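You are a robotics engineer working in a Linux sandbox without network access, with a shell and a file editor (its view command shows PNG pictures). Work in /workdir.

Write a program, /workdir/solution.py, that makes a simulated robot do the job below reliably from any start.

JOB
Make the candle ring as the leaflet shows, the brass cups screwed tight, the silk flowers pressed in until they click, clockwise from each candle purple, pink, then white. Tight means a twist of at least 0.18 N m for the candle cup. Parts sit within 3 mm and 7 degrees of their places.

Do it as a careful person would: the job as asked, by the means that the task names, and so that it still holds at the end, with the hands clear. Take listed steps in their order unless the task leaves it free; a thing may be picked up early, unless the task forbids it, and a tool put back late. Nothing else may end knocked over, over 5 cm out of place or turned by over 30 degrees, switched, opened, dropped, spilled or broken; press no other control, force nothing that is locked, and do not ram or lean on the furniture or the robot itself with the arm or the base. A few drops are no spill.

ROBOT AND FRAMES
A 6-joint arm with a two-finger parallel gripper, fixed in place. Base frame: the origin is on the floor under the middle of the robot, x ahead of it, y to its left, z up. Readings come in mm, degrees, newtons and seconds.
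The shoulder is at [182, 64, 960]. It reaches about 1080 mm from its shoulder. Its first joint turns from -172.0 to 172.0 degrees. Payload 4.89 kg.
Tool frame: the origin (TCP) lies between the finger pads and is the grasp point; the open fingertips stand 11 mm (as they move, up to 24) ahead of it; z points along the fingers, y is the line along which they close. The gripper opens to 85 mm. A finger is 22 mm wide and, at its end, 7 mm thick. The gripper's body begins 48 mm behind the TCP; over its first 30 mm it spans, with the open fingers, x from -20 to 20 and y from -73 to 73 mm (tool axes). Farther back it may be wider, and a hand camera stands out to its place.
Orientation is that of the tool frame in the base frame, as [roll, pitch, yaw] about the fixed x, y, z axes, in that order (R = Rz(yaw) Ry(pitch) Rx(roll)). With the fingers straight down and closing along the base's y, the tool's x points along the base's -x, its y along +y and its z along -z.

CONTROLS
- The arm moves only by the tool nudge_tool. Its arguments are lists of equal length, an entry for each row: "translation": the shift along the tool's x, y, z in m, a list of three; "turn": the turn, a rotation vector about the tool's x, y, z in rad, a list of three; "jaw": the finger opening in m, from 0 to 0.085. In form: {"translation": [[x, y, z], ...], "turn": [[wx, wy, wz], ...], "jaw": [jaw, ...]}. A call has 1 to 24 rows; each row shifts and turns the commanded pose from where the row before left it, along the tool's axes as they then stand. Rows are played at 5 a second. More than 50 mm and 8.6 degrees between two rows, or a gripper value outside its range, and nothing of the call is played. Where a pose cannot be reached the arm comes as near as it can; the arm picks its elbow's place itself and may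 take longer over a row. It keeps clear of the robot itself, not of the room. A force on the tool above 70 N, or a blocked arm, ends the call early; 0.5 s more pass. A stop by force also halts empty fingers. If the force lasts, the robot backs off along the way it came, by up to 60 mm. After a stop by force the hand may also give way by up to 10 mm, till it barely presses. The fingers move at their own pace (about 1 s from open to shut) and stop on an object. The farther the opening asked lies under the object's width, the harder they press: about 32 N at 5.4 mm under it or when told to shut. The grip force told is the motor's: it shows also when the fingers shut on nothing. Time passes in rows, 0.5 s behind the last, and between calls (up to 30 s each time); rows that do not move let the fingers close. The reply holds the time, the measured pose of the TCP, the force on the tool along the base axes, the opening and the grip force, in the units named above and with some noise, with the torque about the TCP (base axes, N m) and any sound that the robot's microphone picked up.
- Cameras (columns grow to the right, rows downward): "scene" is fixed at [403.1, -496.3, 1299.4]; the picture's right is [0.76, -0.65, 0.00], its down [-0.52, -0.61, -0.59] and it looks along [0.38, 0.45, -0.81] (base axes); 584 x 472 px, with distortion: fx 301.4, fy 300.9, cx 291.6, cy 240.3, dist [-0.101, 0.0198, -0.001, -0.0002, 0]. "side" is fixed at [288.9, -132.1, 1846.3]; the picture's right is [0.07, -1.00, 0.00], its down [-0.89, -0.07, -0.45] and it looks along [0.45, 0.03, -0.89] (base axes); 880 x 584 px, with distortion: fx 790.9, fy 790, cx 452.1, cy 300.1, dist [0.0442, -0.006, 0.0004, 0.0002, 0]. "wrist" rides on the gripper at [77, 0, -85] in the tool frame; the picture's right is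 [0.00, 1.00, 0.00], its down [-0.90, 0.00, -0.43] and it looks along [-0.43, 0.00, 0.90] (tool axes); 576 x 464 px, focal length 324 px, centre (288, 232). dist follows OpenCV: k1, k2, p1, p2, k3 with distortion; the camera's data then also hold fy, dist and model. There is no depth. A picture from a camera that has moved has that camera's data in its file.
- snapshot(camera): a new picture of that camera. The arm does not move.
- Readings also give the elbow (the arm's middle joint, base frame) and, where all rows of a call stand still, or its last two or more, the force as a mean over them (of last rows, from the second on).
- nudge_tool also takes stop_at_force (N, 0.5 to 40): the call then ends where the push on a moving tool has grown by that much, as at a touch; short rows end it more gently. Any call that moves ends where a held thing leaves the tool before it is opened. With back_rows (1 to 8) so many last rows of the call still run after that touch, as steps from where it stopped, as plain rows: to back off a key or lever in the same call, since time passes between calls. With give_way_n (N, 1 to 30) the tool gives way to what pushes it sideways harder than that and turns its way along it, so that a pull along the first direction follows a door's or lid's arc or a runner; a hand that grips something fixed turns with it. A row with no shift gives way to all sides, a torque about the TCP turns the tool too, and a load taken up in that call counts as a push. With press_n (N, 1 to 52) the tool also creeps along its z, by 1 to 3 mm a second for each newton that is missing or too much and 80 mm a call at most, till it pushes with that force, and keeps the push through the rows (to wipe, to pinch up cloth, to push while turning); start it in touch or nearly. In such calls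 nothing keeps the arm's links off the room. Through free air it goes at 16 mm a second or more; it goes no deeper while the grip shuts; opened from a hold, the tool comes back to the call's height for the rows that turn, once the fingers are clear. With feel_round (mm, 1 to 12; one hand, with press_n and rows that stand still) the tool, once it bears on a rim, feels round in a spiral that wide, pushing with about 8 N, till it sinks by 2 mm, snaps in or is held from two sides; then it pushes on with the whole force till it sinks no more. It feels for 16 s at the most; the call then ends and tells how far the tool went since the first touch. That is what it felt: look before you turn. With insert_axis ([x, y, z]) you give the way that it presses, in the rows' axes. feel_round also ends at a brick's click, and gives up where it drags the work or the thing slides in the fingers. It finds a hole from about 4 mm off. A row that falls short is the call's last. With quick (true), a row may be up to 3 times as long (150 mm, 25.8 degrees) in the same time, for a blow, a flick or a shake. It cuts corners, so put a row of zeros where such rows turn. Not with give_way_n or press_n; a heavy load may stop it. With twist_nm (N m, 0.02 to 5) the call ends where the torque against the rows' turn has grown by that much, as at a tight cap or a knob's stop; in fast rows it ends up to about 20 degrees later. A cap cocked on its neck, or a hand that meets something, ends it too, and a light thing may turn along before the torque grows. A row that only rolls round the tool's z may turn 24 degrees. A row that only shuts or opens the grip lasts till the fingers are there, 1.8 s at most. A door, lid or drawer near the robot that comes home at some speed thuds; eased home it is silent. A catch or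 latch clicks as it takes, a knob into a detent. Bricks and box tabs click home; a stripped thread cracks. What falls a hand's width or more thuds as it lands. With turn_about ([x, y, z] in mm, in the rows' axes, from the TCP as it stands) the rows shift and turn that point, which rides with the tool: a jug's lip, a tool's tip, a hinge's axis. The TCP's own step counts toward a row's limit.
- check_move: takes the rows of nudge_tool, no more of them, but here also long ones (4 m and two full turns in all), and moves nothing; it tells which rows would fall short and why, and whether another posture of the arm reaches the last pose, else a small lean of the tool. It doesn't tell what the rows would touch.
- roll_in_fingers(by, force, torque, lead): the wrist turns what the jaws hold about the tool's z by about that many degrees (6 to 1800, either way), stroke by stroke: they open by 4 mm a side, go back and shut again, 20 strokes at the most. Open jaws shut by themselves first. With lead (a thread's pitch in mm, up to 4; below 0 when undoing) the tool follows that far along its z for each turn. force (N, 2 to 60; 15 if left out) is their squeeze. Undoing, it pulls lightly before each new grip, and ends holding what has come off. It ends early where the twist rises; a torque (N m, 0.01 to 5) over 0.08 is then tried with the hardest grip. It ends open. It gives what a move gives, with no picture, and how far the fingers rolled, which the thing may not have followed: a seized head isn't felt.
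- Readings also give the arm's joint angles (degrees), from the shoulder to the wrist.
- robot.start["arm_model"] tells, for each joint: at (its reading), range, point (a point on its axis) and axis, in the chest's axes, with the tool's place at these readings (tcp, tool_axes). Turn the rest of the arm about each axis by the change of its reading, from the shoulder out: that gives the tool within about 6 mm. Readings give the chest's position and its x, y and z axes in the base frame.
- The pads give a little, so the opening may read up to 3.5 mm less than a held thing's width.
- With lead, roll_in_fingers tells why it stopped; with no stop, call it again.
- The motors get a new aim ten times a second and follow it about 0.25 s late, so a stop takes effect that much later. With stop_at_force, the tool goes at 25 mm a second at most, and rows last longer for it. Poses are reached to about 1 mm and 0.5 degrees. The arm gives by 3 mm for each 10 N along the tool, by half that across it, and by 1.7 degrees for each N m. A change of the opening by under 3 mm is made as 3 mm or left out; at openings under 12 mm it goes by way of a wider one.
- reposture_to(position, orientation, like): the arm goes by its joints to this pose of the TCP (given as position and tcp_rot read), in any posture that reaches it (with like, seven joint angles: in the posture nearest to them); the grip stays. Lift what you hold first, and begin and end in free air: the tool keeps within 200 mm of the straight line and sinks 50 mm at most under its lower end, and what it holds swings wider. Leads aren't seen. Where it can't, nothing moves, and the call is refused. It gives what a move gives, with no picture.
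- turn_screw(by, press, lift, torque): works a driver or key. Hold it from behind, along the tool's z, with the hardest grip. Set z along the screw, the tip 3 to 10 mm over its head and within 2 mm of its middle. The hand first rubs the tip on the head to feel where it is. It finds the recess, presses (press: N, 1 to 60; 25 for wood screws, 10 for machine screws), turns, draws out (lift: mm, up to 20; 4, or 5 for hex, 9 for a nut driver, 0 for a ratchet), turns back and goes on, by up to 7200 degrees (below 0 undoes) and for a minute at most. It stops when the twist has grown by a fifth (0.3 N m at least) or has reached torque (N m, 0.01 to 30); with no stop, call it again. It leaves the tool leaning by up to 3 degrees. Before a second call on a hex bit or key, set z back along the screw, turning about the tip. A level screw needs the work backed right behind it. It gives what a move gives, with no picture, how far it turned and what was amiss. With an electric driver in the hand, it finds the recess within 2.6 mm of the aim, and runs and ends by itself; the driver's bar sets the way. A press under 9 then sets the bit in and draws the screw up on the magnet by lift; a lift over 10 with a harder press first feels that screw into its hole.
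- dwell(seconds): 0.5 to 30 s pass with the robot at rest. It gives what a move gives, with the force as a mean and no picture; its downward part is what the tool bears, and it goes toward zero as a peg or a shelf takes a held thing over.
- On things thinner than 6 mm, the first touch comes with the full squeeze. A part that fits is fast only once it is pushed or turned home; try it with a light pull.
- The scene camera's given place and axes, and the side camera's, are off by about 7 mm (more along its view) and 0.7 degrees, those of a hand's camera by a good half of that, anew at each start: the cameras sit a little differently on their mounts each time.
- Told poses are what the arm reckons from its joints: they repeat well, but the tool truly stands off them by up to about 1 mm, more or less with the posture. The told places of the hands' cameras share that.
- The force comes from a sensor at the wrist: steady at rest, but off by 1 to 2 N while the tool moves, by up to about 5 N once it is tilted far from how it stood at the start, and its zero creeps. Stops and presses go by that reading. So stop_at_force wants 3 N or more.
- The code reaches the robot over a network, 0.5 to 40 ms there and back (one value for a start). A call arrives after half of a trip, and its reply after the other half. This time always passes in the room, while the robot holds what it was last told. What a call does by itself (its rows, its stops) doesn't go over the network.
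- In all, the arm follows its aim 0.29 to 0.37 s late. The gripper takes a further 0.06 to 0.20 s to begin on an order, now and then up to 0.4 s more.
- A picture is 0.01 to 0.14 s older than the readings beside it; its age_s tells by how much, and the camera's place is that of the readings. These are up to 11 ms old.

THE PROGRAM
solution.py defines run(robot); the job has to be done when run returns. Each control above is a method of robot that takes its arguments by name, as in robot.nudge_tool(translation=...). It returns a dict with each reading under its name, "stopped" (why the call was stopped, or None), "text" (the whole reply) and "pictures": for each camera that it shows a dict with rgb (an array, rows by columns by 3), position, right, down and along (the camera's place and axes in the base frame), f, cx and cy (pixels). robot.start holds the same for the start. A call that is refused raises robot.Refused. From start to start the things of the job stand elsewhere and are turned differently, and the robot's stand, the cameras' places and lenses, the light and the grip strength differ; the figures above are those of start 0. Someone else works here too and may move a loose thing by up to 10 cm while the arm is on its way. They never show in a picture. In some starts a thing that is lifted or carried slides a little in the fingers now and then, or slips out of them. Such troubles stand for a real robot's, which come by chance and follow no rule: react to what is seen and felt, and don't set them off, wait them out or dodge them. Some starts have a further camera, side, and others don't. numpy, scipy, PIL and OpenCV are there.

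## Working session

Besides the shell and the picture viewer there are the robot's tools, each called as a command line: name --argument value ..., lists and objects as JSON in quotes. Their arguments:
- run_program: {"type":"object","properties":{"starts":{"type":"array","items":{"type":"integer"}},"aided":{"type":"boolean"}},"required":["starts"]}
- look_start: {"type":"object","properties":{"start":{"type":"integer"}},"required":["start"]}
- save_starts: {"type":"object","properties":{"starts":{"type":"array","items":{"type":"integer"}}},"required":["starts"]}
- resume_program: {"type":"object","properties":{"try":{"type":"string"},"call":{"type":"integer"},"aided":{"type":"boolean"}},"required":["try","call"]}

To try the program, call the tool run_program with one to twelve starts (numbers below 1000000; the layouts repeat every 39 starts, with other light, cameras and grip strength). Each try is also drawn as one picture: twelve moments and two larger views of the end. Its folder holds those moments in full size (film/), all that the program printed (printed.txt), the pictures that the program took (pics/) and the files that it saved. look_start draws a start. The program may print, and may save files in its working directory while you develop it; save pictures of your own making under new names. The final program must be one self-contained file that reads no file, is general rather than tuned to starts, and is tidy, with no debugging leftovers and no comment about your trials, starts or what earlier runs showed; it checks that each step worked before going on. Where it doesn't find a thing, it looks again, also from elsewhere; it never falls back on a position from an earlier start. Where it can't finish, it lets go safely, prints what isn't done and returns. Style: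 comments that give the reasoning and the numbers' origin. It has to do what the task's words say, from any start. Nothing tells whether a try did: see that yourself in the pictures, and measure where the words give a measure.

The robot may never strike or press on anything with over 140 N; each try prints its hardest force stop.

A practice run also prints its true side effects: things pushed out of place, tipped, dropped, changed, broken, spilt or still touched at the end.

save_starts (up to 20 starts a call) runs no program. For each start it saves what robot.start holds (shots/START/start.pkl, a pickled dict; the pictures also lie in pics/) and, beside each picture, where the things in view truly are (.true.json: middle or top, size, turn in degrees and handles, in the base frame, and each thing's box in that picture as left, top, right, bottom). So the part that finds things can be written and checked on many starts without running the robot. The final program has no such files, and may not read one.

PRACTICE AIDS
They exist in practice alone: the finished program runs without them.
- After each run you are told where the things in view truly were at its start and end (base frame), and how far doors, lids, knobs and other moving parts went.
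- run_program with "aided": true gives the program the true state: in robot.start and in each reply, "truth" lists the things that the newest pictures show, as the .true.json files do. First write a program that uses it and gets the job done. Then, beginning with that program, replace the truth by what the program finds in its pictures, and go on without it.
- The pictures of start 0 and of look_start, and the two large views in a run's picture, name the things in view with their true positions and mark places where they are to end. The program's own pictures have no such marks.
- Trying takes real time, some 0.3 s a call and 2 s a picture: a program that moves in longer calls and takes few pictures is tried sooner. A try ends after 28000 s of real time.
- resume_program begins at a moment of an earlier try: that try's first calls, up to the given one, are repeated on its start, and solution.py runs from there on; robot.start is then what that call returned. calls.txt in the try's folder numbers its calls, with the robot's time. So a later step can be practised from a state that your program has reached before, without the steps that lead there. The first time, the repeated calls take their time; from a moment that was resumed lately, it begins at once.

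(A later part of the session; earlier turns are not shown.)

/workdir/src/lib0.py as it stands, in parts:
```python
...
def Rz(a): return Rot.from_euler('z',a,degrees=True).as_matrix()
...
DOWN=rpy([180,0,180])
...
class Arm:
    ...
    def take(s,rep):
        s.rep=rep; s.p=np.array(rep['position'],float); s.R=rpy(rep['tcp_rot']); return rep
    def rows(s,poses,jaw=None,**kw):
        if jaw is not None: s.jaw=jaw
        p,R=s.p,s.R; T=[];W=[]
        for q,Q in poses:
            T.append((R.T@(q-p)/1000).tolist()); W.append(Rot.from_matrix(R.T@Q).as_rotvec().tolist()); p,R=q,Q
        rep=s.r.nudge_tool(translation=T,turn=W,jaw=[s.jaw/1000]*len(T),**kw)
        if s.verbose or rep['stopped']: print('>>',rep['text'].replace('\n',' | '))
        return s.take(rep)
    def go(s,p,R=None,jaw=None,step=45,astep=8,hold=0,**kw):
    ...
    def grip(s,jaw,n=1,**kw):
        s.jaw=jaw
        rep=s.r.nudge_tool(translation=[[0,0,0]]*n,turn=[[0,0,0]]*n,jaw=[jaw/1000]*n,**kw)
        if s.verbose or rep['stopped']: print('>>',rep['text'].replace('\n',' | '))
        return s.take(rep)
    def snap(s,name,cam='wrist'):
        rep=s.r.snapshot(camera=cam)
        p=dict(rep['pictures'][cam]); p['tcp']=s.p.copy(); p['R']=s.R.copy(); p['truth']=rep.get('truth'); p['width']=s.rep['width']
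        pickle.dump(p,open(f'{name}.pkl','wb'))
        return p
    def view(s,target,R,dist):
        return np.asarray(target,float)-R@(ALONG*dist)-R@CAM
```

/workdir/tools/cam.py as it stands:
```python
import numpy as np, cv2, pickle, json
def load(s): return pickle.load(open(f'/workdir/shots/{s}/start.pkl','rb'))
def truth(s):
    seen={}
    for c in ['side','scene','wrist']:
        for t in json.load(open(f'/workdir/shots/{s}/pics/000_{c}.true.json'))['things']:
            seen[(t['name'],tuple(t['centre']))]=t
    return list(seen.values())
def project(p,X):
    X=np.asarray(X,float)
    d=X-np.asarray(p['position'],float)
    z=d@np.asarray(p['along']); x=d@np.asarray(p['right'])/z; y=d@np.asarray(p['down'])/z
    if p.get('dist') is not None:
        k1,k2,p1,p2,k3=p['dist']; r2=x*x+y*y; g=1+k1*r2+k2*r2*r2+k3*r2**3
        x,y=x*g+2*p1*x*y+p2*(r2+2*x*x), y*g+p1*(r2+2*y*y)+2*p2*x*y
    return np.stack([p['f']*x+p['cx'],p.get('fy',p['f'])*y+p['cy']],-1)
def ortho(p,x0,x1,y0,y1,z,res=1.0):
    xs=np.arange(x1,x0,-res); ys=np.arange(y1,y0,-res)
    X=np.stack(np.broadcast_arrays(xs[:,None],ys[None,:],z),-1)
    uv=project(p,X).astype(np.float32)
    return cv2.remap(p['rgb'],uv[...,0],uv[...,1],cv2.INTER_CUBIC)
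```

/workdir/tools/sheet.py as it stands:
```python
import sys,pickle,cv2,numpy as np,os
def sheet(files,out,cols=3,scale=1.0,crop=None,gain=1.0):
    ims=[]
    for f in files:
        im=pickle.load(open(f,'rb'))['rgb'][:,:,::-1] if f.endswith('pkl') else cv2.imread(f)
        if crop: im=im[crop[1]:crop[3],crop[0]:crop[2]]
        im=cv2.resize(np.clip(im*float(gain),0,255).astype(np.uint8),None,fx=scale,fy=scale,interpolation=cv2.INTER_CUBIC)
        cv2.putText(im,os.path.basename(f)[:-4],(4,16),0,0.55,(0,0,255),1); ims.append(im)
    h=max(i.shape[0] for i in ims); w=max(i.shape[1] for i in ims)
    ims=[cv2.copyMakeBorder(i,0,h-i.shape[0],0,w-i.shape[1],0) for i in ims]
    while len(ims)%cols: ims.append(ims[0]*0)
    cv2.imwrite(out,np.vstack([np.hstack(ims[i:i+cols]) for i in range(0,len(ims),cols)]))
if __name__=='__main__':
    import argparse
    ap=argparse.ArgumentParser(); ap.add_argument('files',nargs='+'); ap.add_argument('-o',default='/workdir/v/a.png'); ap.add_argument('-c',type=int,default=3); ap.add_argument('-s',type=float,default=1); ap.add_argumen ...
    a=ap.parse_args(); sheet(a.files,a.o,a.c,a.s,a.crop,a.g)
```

View /workdir/v/a.png

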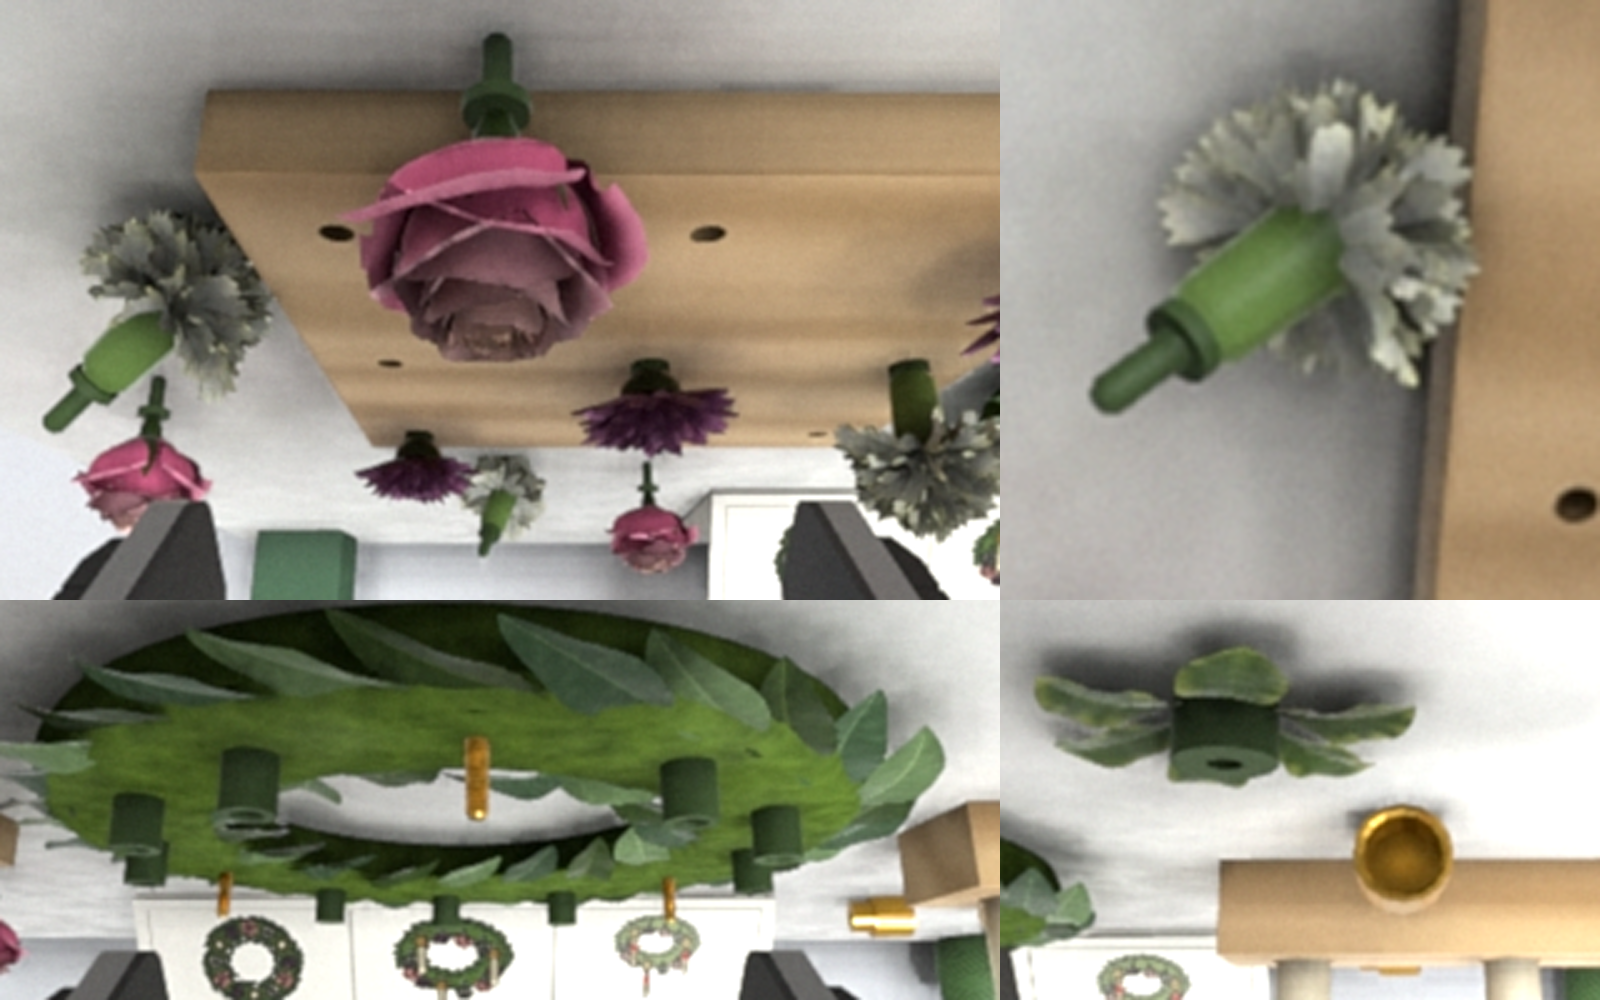

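```bash
cd /workdir
python3 - <<'EOF'
import re
s=open('/workdir/src/lib0.py').read()
s=s.replace("print('>>',rep['text'].replace('\\n',' | '))","s.say(rep)")
s+='''    def say(s,rep,tag='>>'):
        skip=('joint angles','elbow','joints allow','chest')
        print(tag,' | '.join(l for l in rep['text'].split('\\n') if not l.startswith(skip)), '' if not rep['stopped'] else 'STOP:'+str(rep['stopped']))
    def things(s,name,near=None,rep=None):
        t=[t for t in (rep or s.rep).get('truth') or [] if name in t['name']]
        if near is not None: t.sort(key=lambda t:np.linalg.norm(np.array(t['centre'])[:2]-np.array(near)[:2])); t=t[:1]
        return [(x['name'],x['centre'],x['yaw'],x['tilt'],x['foot_top_z']) for x in t]
    def over(s,p,R=None,z=930,jaw=None):
        if s.p[2]<z-1: s.go([s.p[0],s.p[1],z])
        s.go([p[0],p[1],max(z,p[2])],R,jaw=jaw); s.go(p,R,hold=2); s.go(p,R,hold=1)
'''
open('/workdir/src/lib0.py','w').write(s)
EOF
cat > src/e2.py <<'EOF'
def run(robot):
    a=Arm(robot); a.verbose=True
    a.go([600,-55,1000],DOWN)
    a.say(a.take(robot.dwell(seconds=1)),'dwell')
    a.grip(85); a.grip(85)
    a.go([700,-55,1000],DOWN); a.grip(85); a.grip(85)
    a.go([700,45,1000],DOWN,hold=3); a.grip(85)
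    a.go([700,45.3,1000],DOWN);a.go([700,45.6,1000],DOWN); a.go([700,46,1000],DOWN)
    a.verbose=False
    for yaw in [0,60,-60,120,-120]:
        for d in [300]:
            R=Rz(yaw)@DOWN
            p=a.view([755,-55,770],R,d)+R@[-25,0,0]
            a.over(p,R); a.snap(f'cal_{yaw}_{d}')
    a.over([640,-55,900],DOWN)
    for w in [70,50,28,22,12,0]:
        a.grip(w,n=5); a.snap(f'jaw{w}'); print(w,a.rep['width'],a.rep['grip_force'])
    def probe(name,xy,z0,z1):
        a.over([xy[0],xy[1],z0],DOWN,z=860)
        r=a.go([xy[0],xy[1],z1],DOWN,step=2,stop_at_force=3)
        r=a.take(robot.dwell(seconds=0.5))
        print('PROBE',name,a.p,r['ft_force'],r['moment'])
        a.go([xy[0],xy[1],z0+10])
    probe('table',[755,-55],790,755)
    probe('board',[665,-313],810,770)
    probe('moss',[755+88,-55+75],815,770)
    probe('collar hub',[616,171],795,755)
    probe('collar leaf',[616+28,171-6],795,755)
    probe('collar gap',[616-6,171-30],795,755)
    probe('chrys',[704,-354],830,790)
    probe('white',[704,-272],850,800)
    probe('candle',[793,180],915,880)
    a.go(a.p+[0,0,50],jaw=85)
EOF
cat src/lib0.py src/e2.py > solution.py
```

```text
(no output)
```

run_program --starts '[0]' --aided true

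```text
start 0: the program ran to its end; ended at 157 s after 109 calls; force stops 0; side effects: none; picture: runs/004_start0/film.png
truly, at the start (base frame, mm): moss ring middle [755.0, -55.0, 761.0], turned 87.0 degrees; leaf collar middle [616.0, 171.0, 746.0], turned 169.0 degrees; dinner candle middle [793.0, 340.0, 811.0], turned -90.0 degrees; leaf collar middle [884.0, 347.0, 746.0], turned -77.0 degrees; dinner candle middle [793.0, 260.0, 811.0], turned -90.0 degrees; leaf collar middle [652.0, 323.0, 746.0], turned 60.0 degrees; dinner candle middle [793.0, 180.0, 811.0], turned -90.0 degrees; candle cup middle [990.0, 226.0, 754.0], turned -76.0 degrees; candle cup middle [963.0, 295.0, 754.0], turned -157.0 degrees; candle cup middle [707.0, 212.0, 754.0], turned 4.0 degrees; silk chrysanthemum middle [622.0, -272.0, 767.0], turned -90.0 degrees; silk chrysanthemum middle [704.0, -354.0, 767.0], turned -90.0 degrees; silk chrysanthemum middle [786.0, -436.0, 767.0], turned -90.0 degrees; silk rose middle [585.0, -402.0, 771.0], turned -72.0 degrees; silk rose middle [773.0, -541.0, 771.0], turned -58.0 degrees; silk rose middle [914.0, -323.0, 771.0], turned 151.0 degrees
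truly, at the end (base frame, mm): moss ring middle [755.0, -55.0, 761.0], turned 87.0 degrees; leaf collar middle [616.0, 171.0, 746.0], turned 168.0 degrees; dinner candle middle [793.0, 340.0, 811.0], turned -90.0 degrees; leaf collar middle [884.0, 347.0, 746.0], turned -77.0 degrees; dinner candle middle [793.0, 260.0, 811.0], turned -90.0 degrees; leaf collar middle [652.0, 323.0, 746.0], turned 60.0 degrees; dinner candle middle [793.0, 180.0, 811.0], turned -90.0 degrees; candle cup middle [990.0, 226.0, 754.0], turned -76.0 degrees; candle cup middle [963.0, 295.0, 754.0], turned -157.0 degrees; candle cup middle [707.0, 212.0, 754.0], turned 4.0 degrees; silk chrysanthemum middle [622.0, -272.0, 767.0], turned -90.0 degrees; silk chrysanthemum middle [704.0, -354.0, 767.0], turned -90.0 degrees; silk chrysanthemum middle [786.0, -436.0, 767.0], turned -90.0 degrees; silk rose middle [585.0, -402.0, 771.0], turned -72.0 degrees; silk rose middle [773.0, -541.0, 771.0], turned -58.0 degrees; silk rose middle [914.0, -323.0, 771.0], turned 151.0 degrees
ed pose now lies on the row's line, as far along as the tool got STOP:stopped in row 16: the force on the tool changed by as much as was asked; the commanded pose now lies on the row's line, as far along as the tool got
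PROBE collar leaf [644.4 165.2 768.6] [-0.1, -0.1, 0.6] [0.0, -0.02, 0.01]
>> clock: 122.1 | position: [609.8, 141.3, 769.2] | tcp_rot: [180.0, -0.1, 180.0] | ft_force: [-0.2, -0.2, 0.8] | moment: [0.03, -0.03, 0.0] | width: 0.0 | grip_force: 23.6 | stopped in row 15: the force on the tool changed by as much as was asked; the commanded pose now lies on the row's line, as far along as the tool got STOP:stopped in row 15: the force on the tool changed by as much as was asked; the commanded pose now lies on the row's line, as far along as the tool got
PROBE collar gap [609.9 141.3 769.3] [-0.1, 0.1, 0.6] [-0.01, -0.04, 0.0]
>> clock: 133.7 | position: [704.1, -353.8, 812.1] | tcp_rot: [179.9, -0.2, -180.0] | ft_force: [0.2, -0.5, 0.7] | moment: [0.07, 0.01, 0.01] | width: 0.0 | grip_force: 23.3 | stopped in row 12: the force on the tool changed by as much as was asked; the commanded pose now lies on the row's line, as far along as the tool got STOP:stopped in row 12: the force on the tool changed by as much as was asked; the commanded pose now lies on the row's line, as far along as the tool got
PROBE chrys [ 704.1 -353.9  812.2] [0.0, -0.5, 0.3] [0.07, -0.01, 0.0]
>> clock: 142.2 | position: [704.1, -271.2, 840.9] | tcp_rot: [-179.8, -0.1, 179.9] | ft_force: [0.1, -0.2, 1.1] | moment: [0.03, 0.01, 0.0] | width: 0.0 | grip_force: 23.3 | stopped in row 8: the force on the tool changed by as much as was asked; the commanded pose now lies on the row's line, as far along as the tool got STOP:stopped in row 8: the force on the tool changed by as much as was asked; the commanded pose now lies on the row's line, as far along as the tool got
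PROBE white [ 704.2 -271.2  841. ] [-0.2, -0.5, 0.8] [0.06, -0.03, 0.0]
>> clock: 154.2 | position: [793.3, 180.1, 898.9] | tcp_rot: [179.8, -0.1, -179.7] | ft_force: [-0.5, -0.5, 1.1] | moment: [0.07, -0.06, 0.0] | width: 0.0 | grip_force: 23.5 | stopped in row 12: the force on the tool changed by as much as was asked; the commanded pose now lies on the row's line, as far along as the tool got STOP:stopped in row 12: the force on the tool changed by as much as was asked; the commanded pose now lies on the row's line, as far along as the tool got
PROBE candle [793.3 180.1 899. ] [0.0, -0.5, 0.8] [0.07, 0.01, 0.0]
```

```bash
cd /workdir/runs/004_start0; head -19 printed.txt | cut -c1-150; grep PROBE printed.txt;  python3 ../../tools/sheet.py cal_0_300.pkl cal_120_300.pkl jaw50.pkl jaw28.pkl jaw12.pkl jaw0.pkl -c 3
```

```text
>> clock: 2.5 | position: [599.7, -54.7, 1000.3] | tcp_rot: [-179.9, 0.0, 180.0] | ft_force: [-0.6, -0.3, 0.0] | moment: [0.03, -0.09, 0.01] | width: 
dwell clock: 4.0 | position: [599.5, -55.1, 1000.3] | tcp_rot: [180.0, 0.0, 180.0] | ft_force: [0.0, -0.6, 0.2] | mean force: [-0.31, -0.41, 0.29] | m
>> clock: 5.0 | position: [599.5, -55.1, 1000.3] | tcp_rot: [180.0, 0.0, 180.0] | ft_force: [-0.4, -0.5, 0.2] | mean force: [-0.29, -0.42, 0.31] | mom
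>> clock: 5.9 | position: [599.5, -55.1, 1000.3] | tcp_rot: [180.0, 0.0, 180.0] | ft_force: [-0.1, -0.2, 0.2] | mean force: [-0.28, -0.41, 0.28] | mom
>> clock: 7.2 | position: [700.7, -55.5, 999.2] | tcp_rot: [180.0, -0.1, 180.0] | ft_force: [-0.2, -0.6, 0.5] | moment: [0.06, -0.04, -0.01] | width: 
>> clock: 8.1 | position: [700.6, -55.5, 999.5] | tcp_rot: [180.0, 0.1, 180.0] | ft_force: [-0.5, -0.6, -0.1] | mean force: [-0.52, -0.54, 0.12] | mom
>> clock: 9.0 | position: [700.6, -55.5, 999.5] | tcp_rot: [180.0, 0.0, 180.0] | ft_force: [-0.4, -0.5, -0.1] | mean force: [-0.51, -0.59, 0.12] | mom
>> clock: 10.9 | position: [699.7, 45.7, 1000.9] | tcp_rot: [180.0, 0.0, 180.0] | ft_force: [0.0, -0.3, -0.3] | mean force: [-0.08, -0.17, -0.17] | mo
>> clock: 11.8 | position: [699.7, 45.6, 1000.9] | tcp_rot: [180.0, 0.0, 180.0] | ft_force: [-0.3, -0.5, 0.0] | mean force: [-0.11, -0.54, -0.18] | mo
>> clock: 12.8 | position: [700.3, 44.6, 999.9] | tcp_rot: [180.0, 0.0, 180.0] | ft_force: [-0.7, -0.6, 0.0] | moment: [0.08, -0.11, -0.01] | width: 8
>> clock: 13.7 | position: [699.9, 45.5, 999.9] | tcp_rot: [180.0, 0.1, 180.0] | ft_force: [0.1, -0.3, 0.0] | moment: [0.04, 0.01, 0.0] | width: 85.2 
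>> clock: 14.6 | position: [700.2, 46.3, 999.9] | tcp_rot: [180.0, 0.0, 180.0] | ft_force: [-0.3, -0.9, -0.2] | moment: [0.13, -0.05, 0.0] | width: 85
70 70.5 0.1
50 50.4 0.0
28 28.5 0.1
22 22.5 0.2
12 12.3 0.1
0 0.0 23.3
>> clock: 67.5 | position: [755.6, -54.3, 764.3] | tcp_rot: [-180.0, -0.1, 180.0] | ft_force: [-0.3, -0.1, 0.8] | moment: [0.0, -0.09, 0.01] | width: 
PROBE table [755.5 -54.3 764.3] [-0.9, -0.3, 0.4] [0.03, -0.13, 0.01]
PROBE board [ 665.1 -312.6  784. ] [0.0, -0.7, 0.9] [0.13, -0.01, 0.01]
PROBE moss [843.1  20.1 786.2] [0.0, -0.7, 0.5] [0.1, -0.01, 0.01]
PROBE collar hub [616.1 171.  776. ] [0.4, -0.3, 0.8] [0.05, 0.06, 0.0]
PROBE collar leaf [644.4 165.2 768.6] [-0.1, -0.1, 0.6] [0.0, -0.02, 0.01]
PROBE collar gap [609.9 141.3 769.3] [-0.1, 0.1, 0.6] [-0.01, -0.04, 0.0]
PROBE chrys [ 704.1 -353.9  812.2] [0.0, -0.5, 0.3] [0.07, -0.01, 0.0]
PROBE white [ 704.2 -271.2  841. ] [-0.2, -0.5, 0.8] [0.06, -0.03, 0.0]
PROBE candle [793.3 180.1 899. ] [0.0, -0.5, 0.8] [0.07, 0.01, 0.0]
```

View /workdir/v/a.png

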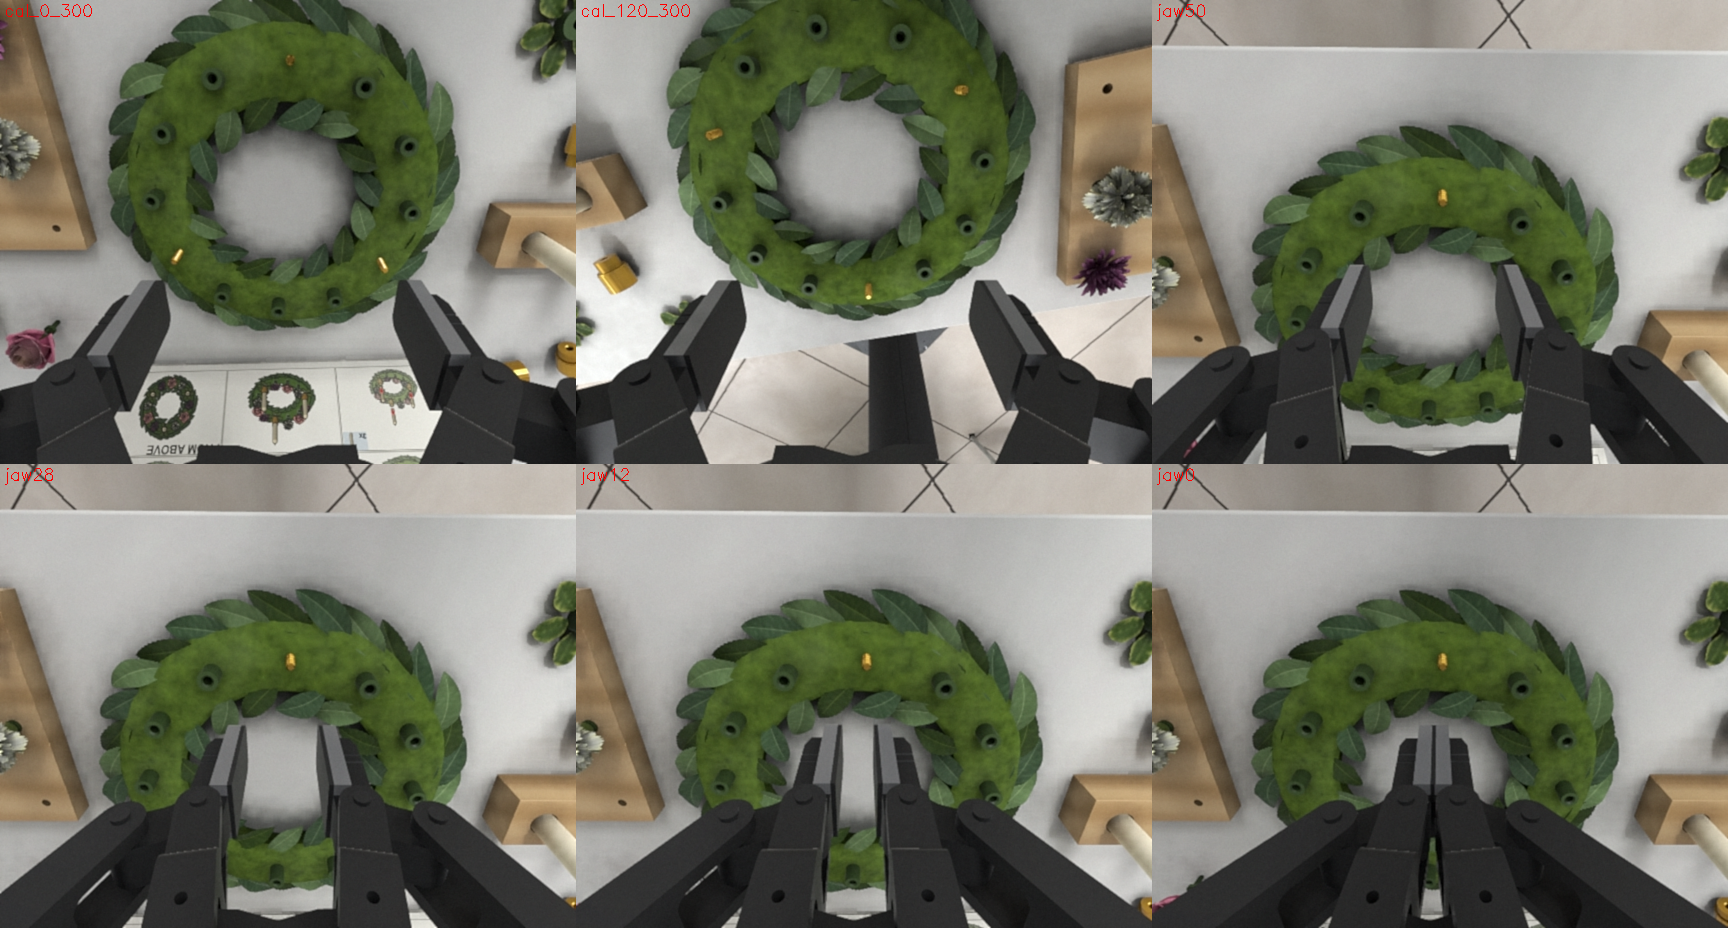

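```bash
cd /workdir
cat > tools/ba.py <<'EOF'
import sys; sys.path.insert(0,'/workdir/tools')
from cam import *
from scipy.optimize import least_squares
from scipy.spatial.transform import Rotation as Rot
import glob
P=[pickle.load(open(f,'rb')) for f in sorted(glob.glob('/workdir/runs/004_start0/cal_*.pkl'))+['/workdir/runs/003_start0/ring2.pkl']]
ims=[]
for p in P:
    o=ortho(p,755-170,755+170,-55-170,-55+170,774,0.6)
    ims.append(np.clip(o[:,:,::-1]*1.8,0,255).astype(np.uint8))
    Rc=np.array([p['right'],p['down'],p['along']]).T
    print(np.round(p['R'].T@(p['position']-p['tcp']),2), np.round((p['R'].T@Rc)[:,2],4), p['age_s'])
cv2.imwrite('/workdir/v/a.png',np.vstack([np.hstack(ims[:3]),np.hstack(ims[3:])]))
EOF
python3 tools/ba.py
```

```text
[ 76.22  -0.57 -84.73] [-0.4313  0.001   0.9022] 0.103
[ 76.7   -0.5  -84.67] [-4.303e-01 -6.000e-04  9.027e-01] 0.087
[ 77.3  -0.1 -84.7] [-4.310e-01 -9.000e-04  9.024e-01] 0.103
[ 76.35   0.46 -84.96] [-4.302e-01 -6.000e-04  9.028e-01] 0.094
[ 77.25   0.47 -84.63] [-0.4296 -0.0011  0.903 ] 0.114
[ 77.6  -0.2 -84.5] [-0.431  -0.0011  0.9024] 0.111
```

View /workdir/v/a.png

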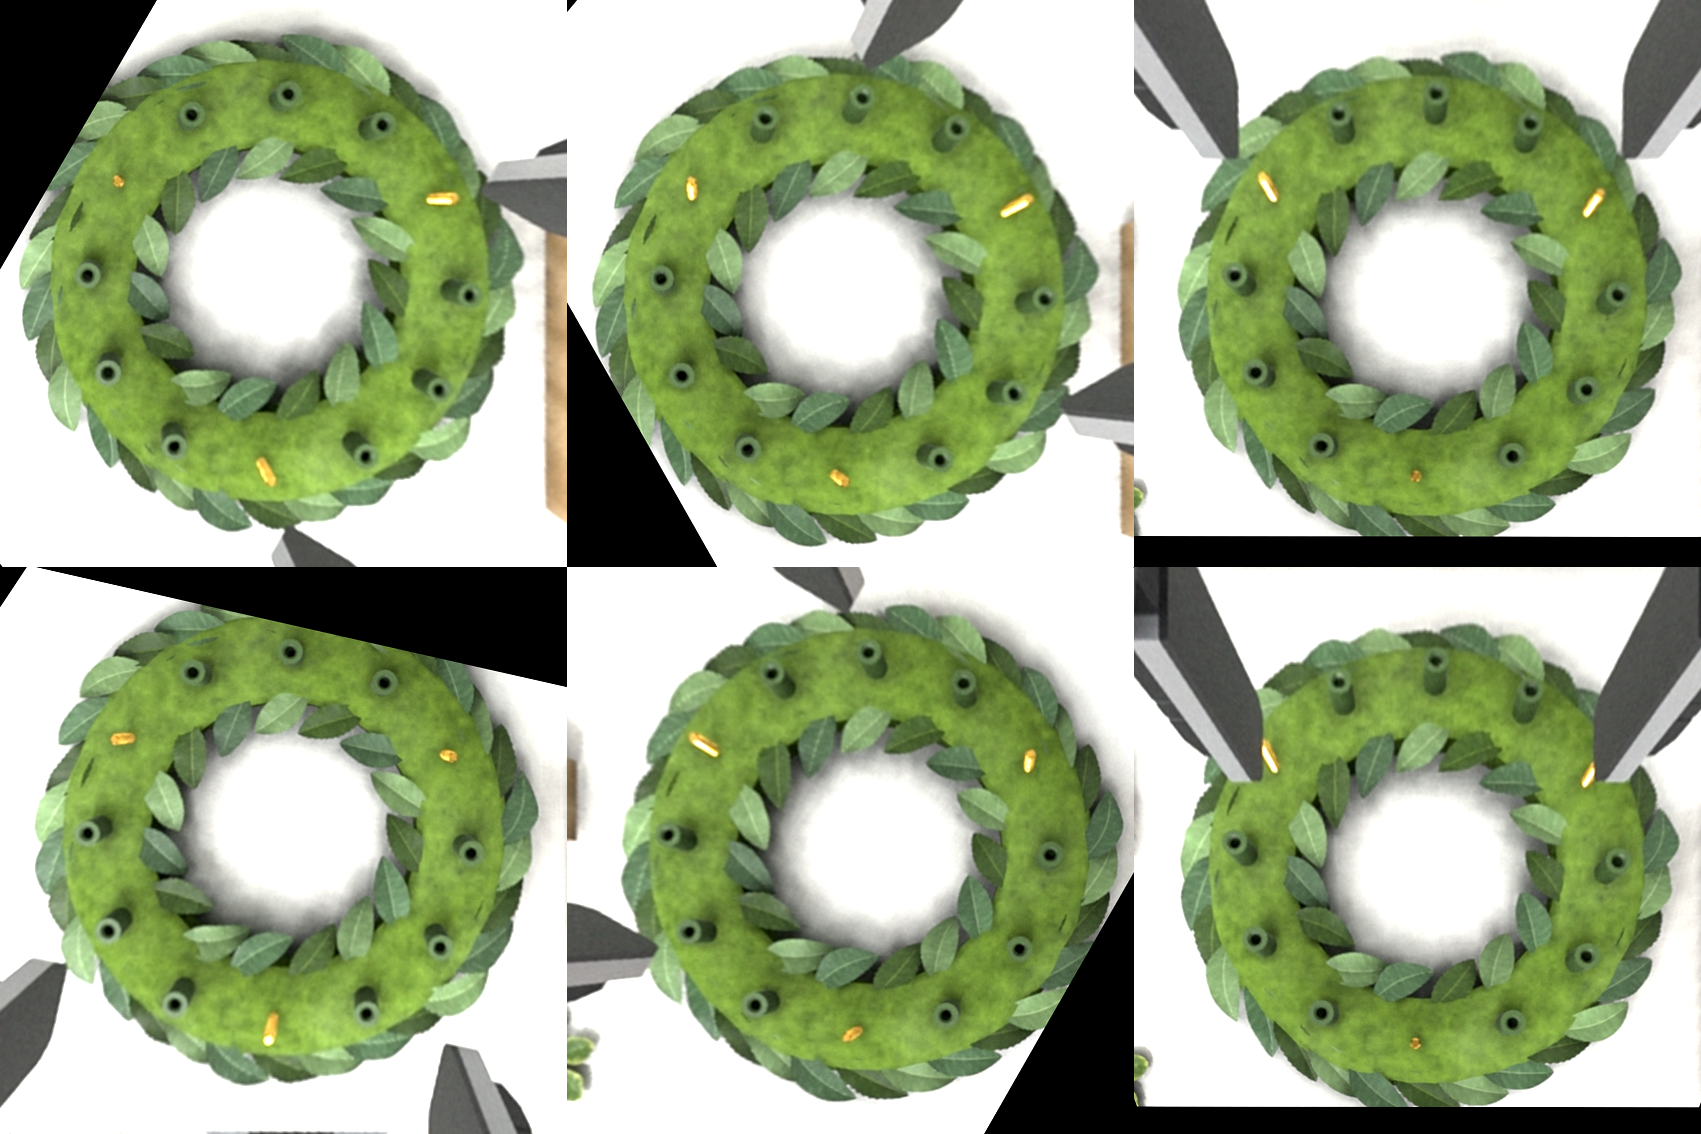

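```bash
cd /workdir; cat > tools/ba.py <<'EOF'
import sys; sys.path.insert(0,'/workdir/tools')
from cam import *
from scipy.optimize import least_squares
from scipy.spatial.transform import Rotation as Rot
import glob
P=[pickle.load(open(f,'rb')) for f in sorted(glob.glob('/workdir/runs/004_start0/cal_*.pkl'))+['/workdir/runs/003_start0/ring2.pkl','/workdir/runs/003_start0/ring.pkl']]
def holes(p,guess,z):
    out=[]
    for k,g in enumerate(guess):
        res=0.25;h=14
        o=ortho(p,g[0]-h,g[0]+h,g[1]-h,g[1]+h,z,res).astype(np.float32)[...,1]
        d=cv2.GaussianBlur(o,(0,0),1.6/res)-cv2.GaussianBlur(o,(0,0),3.2/res)
        d=d/ (cv2.GaussianBlur(o,(0,0),3.2/res)+3)
        m=20; dd=d[m:-m,m:-m]
        i,j=np.unravel_index(dd.argmin(),dd.shape)
        if dd.min()>-0.1 or o.max()<5 or (o==0).mean()>.1: continue
        X=np.array([g[0]+h-(i+m)*res,g[1]+h-(j+m)*res,z])
        out.append((k,project(p,X),dd.min()))
    return out
ang=np.radians([177+30*k for k in range(12) if k%4])
guess=np.c_[755+115*np.cos(ang),-55+115*np.sin(ang)]
obs=[holes(p,guess,774) for p in P]
print([[round(float(o[2]),2) for o in ob] for ob in obs])
def corr(p,x):
    Rc=np.array([p['right'],p['down'],p['along']]).T
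    R2=Rc@Rot.from_rotvec(x[3:6]*0.01).as_matrix()
    q=dict(p); q['position']=p['position']+Rc@x[:3]; q['right'],q['down'],q['along']=R2.T
    return q
def res(x):
    X=x[6:].reshape(-1,3); r=[]
    for p,ob in zip(P,obs):
        q=corr(p,x)
        for k,uv,_ in ob: r+=list(project(q,X[k])-uv)
    return np.r_[r,x[:3]/4*.3,x[3:6]/0.7*.3]
s=least_squares(res,np.r_[np.zeros(6),np.c_[guess,np.full(9,774)].ravel()],loss='soft_l1',f_scale=.5)
print(s.x[:6].round(2),np.sqrt(np.mean(s.fun**2)))
X=s.x[6:].reshape(-1,3); c=X.mean(0); print(c)
d=X-c; print(np.c_[np.hypot(d[:,0],d[:,1]),np.degrees(np.arctan2(d[:,1],d[:,0])),X[:,2]].round(2))
J=s.jac; print(np.sqrt(np.diag(np.linalg.inv(J.T@J)))[:9]*0.3)
np.save('/workdir/v/cal0.npy',s.x[:6])
print(s.fun[:-6].reshape(-1,2).round(1).T)
EOF
python3 tools/ba.py; cat runs/004_start0/calls.txt | head -30 | cut -c1-150
```

```text
[[-0.57, -0.52, -0.52, -0.56, -0.56, -0.58, -0.61, -0.59, -0.66], [-0.58, -0.55, -0.47, -0.4, -0.43, -0.49, -0.6, -0.69, -0.62], [-0.62, -0.56, -0.52, -0.43, -0.43, -0.44, -0.57, -0.62, -0.63], [-0.63, -0.61, -0.64, -0.65, -0.62, -0.61, -0.64, -0.65, -0.64], [-0.65, -0.67, -0.6, -0.51, -0.5, -0.53, -0.58, -0.6, -0.63], [-0.62, -0.56, -0.47, -0.41, -0.39, -0.43, -0.57, -0.62, -0.64], [-0.5, -0.5, -0.37, -0.34, -0.36, -0.36, -0.45, -0.52, -0.55]]
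[ 1.45  0.82  1.89 -0.13  0.85  0.08] 0.20697982227224232
[756.09215753 -55.82181874 771.79239113]
[[ 115.28 -152.9   771.54]
 [ 115.47 -122.87  771.57]
 [ 115.32  -92.96  772.02]
 [ 115.26  -32.91  772.13]
 [ 115.32   -2.88  772.2 ]
 [ 115.39   27.18  771.94]
 [ 115.4    87.06  771.63]
 [ 115.24  117.1   771.65]
 [ 115.2   147.12  771.45]]
[0.26548629 1.49882555 3.1977658  0.08421931 0.08738474 0.24100874
 0.27781551 0.27083095 3.49465427]
[[ 0.1  0.2 -0.1  0.1 -0.   0.4 -0.5  0.   0.4  0.1  0.   0.3  0.2 -0.2
  -0.1  0.  -0.2 -0.3 -0.5  0.1  0.2 -0.2 -0.1 -0.3 -0.2 -0.2  0.1 -0.1
   0.2 -0.1  0.4 -0.5 -0.2  0.3  0.2  0.4  0.4  0.3 -0.4 -0.  -0.1  0.1
  -0.1 -0.  -0.1 -0.   0.2 -0.2  0.4 -0.1 -0.3 -0.4  0.   0.5  0.  -0.
  -0.1 -0.   0.1 -0.1 -0.1 -0.1  0.3]
 [-0.   0.   0.   0.1  0.2 -0.1 -0.3 -0.1  0.1 -0.3 -0.1 -0.2 -0.2 -0.2
  -0.2 -0.2 -0.3 -0.  -0.2  0.1  0.2 -0.1 -0.  -0.2  0.1  0.1  0.  -0.1
  -0.   0.4  0.1 -0.1  0.2  0.2  0.  -0.1 -0.  -0.1 -0.1  0.2 -0.1  0.3
   0.1  0.  -0.2  0.2  0.1 -0.3 -0.1 -0.1 -0.2  0.2  0.  -0.   0.3  0.1
   0.   0.2  0.4  0.3  0.1  0.3  0.2]]
1 2.5 s nudge_tool
2 4.0 s dwell
3 5.0 s nudge_tool
4 5.9 s nudge_tool
5 7.2 s nudge_tool
6 8.1 s nudge_tool
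7 9.0 s nudge_tool
8 10.9 s nudge_tool
9 11.8 s nudge_tool
10 12.8 s nudge_tool
11 13.7 s nudge_tool
12 14.6 s nudge_tool
13 15.9 s nudge_tool
14 17.2 s nudge_tool
15 18.3 s nudge_tool
16 18.4 s snapshot
17 20.7 s nudge_tool
18 22.0 s nudge_tool
19 23.1 s nudge_tool
20 23.1 s snapshot
21 27.1 s nudge_tool
22 28.4 s nudge_tool
23 29.5 s nudge_tool
24 29.5 s snapshot
25 33.9 s nudge_tool
26 34.8 s nudge_tool
27 35.7 s nudge_tool
28 35.7 s snapshot
29 38.5 s nudge_tool
30 39.8 s nudge_tool
```

```bash
cd /workdir
cat >> src/lib0.py <<'EOF'
    def fine(s,p,R=None,tol=0.3,**kw):
        p=np.asarray(p,float); R=s.R if R is None else R
        for i in range(4):
            s.go(p,R,hold=1,**kw)
            if np.linalg.norm(s.p-p)<tol and np.degrees(Rot.from_matrix(s.R.T@R).magnitude())<.25: break
_log=open('log.txt','w')
import builtins
def print(*a,**k):
    builtins.print(*a,file=_log,**k); _log.flush()
def tip(w): return 11+13.3*(np.sqrt(57.15**2-(w/2-4.9)**2)-43.04)/13.9
RC=np.array([756.1,-55.8]); 
def place(k):
    a=np.radians(177.1-30*k); return RC+115*np.array([np.cos(a),np.sin(a)])
EOF
cat > src/e3.py <<'EOF'
def run(robot):
    a=Arm(robot)
    a.go([600,-200,950],DOWN)
    for name,xy,top,depths in [('chrys',[704,-354],788,[3,6,9,12,16,20,25]),('white',[704,-271],816.7,[3,6,10,15,20,25,30,36,45])]:
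        R=Rz(90)@DOWN if name=='white' else DOWN
        a.over([*xy,top+30],R,z=860,jaw=70)
        for d in depths:
            a.fine([*xy,top-d+tip(40)],R,tol=.5)
            a.grip(0,n=2); w=a.rep['width']; 
            print(name,'depth',d,'tipz',a.p[2]-tip(w),'w',w,a.rep['grip_force'],a.rep['ft_force'],a.things('chrys',xy))
            if d in (9,20,45): a.snap(f'{name}{d}')
            a.grip(70,n=1)
        a.go([*xy,870])
    # rose, loose
    xy=[773,-541]
    a.over([*xy,830],DOWN,z=870,jaw=70)
    a.fine([*xy,802-24+tip(45)],DOWN); a.snap('rose0')
    a.grip(0,n=2); print('rose',a.rep['width'],a.things('rose',xy)); 
    a.go([*xy,870]); a.snap('rose1'); print(a.things('rose',xy),a.p)
    a.verbose=True
    q=place(2)
    a.over([*q,850],DOWN,z=890); a.fine([*q,774+62-24+tip(45)+4],DOWN); a.snap('rose2'); print(a.things('rose',q))
    for i in range(12):
        a.go(a.p*[0,0,1]+[*q,-2],DOWN,hold=2); print(a.things('rose',q))
        if a.rep['ft_force'][2]>40: break
    a.grip(70); a.go(a.p+[0,0,60]); a.snap('rose3'); print(a.things('rose',q),a.things('ring'))
    # collar
    xy=[616,171]
    a.over([*xy,800],DOWN,z=890,jaw=36); a.fine([*xy,746.3+24.3],DOWN); a.grip(0,n=2); a.go([*xy,860]); a.snap('collar1'); print(a.things('collar',a.p))
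    q=place(0)
    a.over([*q,830],DOWN,z=860); a.fine([*q,782+6.3+24.3+3],DOWN); a.snap('collar2'); print(a.things('collar',a.p))
    a.go([*q,762+6.3+24.3-2],DOWN,step=3,stop_at_force=4); print(a.things('collar',a.p))
    a.grip(36); a.go(a.p+[0,0,60]); a.snap('collar3'); print(a.things('collar',q),a.things('ring'))
EOF
cat src/lib0.py src/e3.py > solution.py
```

```text
(no output)
```

run_program --starts '[0]' --aided true

```text
start 0: the program ran to its end; ended at 201 s after 151 calls; force stops 0; side effects: none; picture: runs/005_start0/film.png
truly, at the start (base frame, mm): moss ring middle [755.0, -55.0, 761.0], turned 87.0 degrees; leaf collar middle [616.0, 171.0, 746.0], turned 169.0 degrees; dinner candle middle [793.0, 340.0, 811.0], turned -90.0 degrees; leaf collar middle [884.0, 347.0, 746.0], turned -77.0 degrees; dinner candle middle [793.0, 260.0, 811.0], turned -90.0 degrees; leaf collar middle [652.0, 323.0, 746.0], turned 60.0 degrees; dinner candle middle [793.0, 180.0, 811.0], turned -90.0 degrees; candle cup middle [990.0, 226.0, 754.0], turned -76.0 degrees; candle cup middle [963.0, 295.0, 754.0], turned -157.0 degrees; candle cup middle [707.0, 212.0, 754.0], turned 4.0 degrees; silk chrysanthemum middle [622.0, -272.0, 767.0], turned -90.0 degrees; silk chrysanthemum middle [704.0, -354.0, 767.0], turned -90.0 degrees; silk chrysanthemum middle [786.0, -436.0, 767.0], turned -90.0 degrees; silk rose middle [585.0, -402.0, 771.0], turned -72.0 degrees; silk rose middle [773.0, -541.0, 771.0], turned -58.0 degrees; silk rose middle [914.0, -323.0, 771.0], turned 151.0 degrees
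truly, at the end (base frame, mm): moss ring middle [755.0, -55.0, 761.0], turned 87.0 degrees; leaf collar middle [641.0, -49.0, 768.0], turned 170.0 degrees; dinner candle middle [793.0, 340.0, 811.0], turned -90.0 degrees; leaf collar middle [884.0, 347.0, 746.0], turned -77.0 degrees; dinner candle middle [793.0, 260.0, 811.0], turned -90.0 degrees; leaf collar middle [652.0, 323.0, 746.0], turned 60.0 degrees; dinner candle middle [793.0, 180.0, 811.0], turned -90.0 degrees; candle cup middle [990.0, 226.0, 754.0], turned -76.0 degrees; candle cup middle [963.0, 295.0, 754.0], turned -157.0 degrees; candle cup middle [707.0, 212.0, 754.0], turned 4.0 degrees; silk chrysanthemum middle [624.0, -273.0, 767.0], turned -90.0 degrees; silk chrysanthemum middle [707.0, -354.0, 767.0], turned -87.0 degrees; silk chrysanthemum middle [788.0, -436.0, 767.0], turned -90.0 degrees; silk rose middle [585.0, -402.0, 771.0], turned -72.0 degrees; silk rose middle [706.0, 47.0, 795.0], turned -58.0 degrees; silk rose middle [914.0, -323.0, 771.0], turned 151.0 degrees
```

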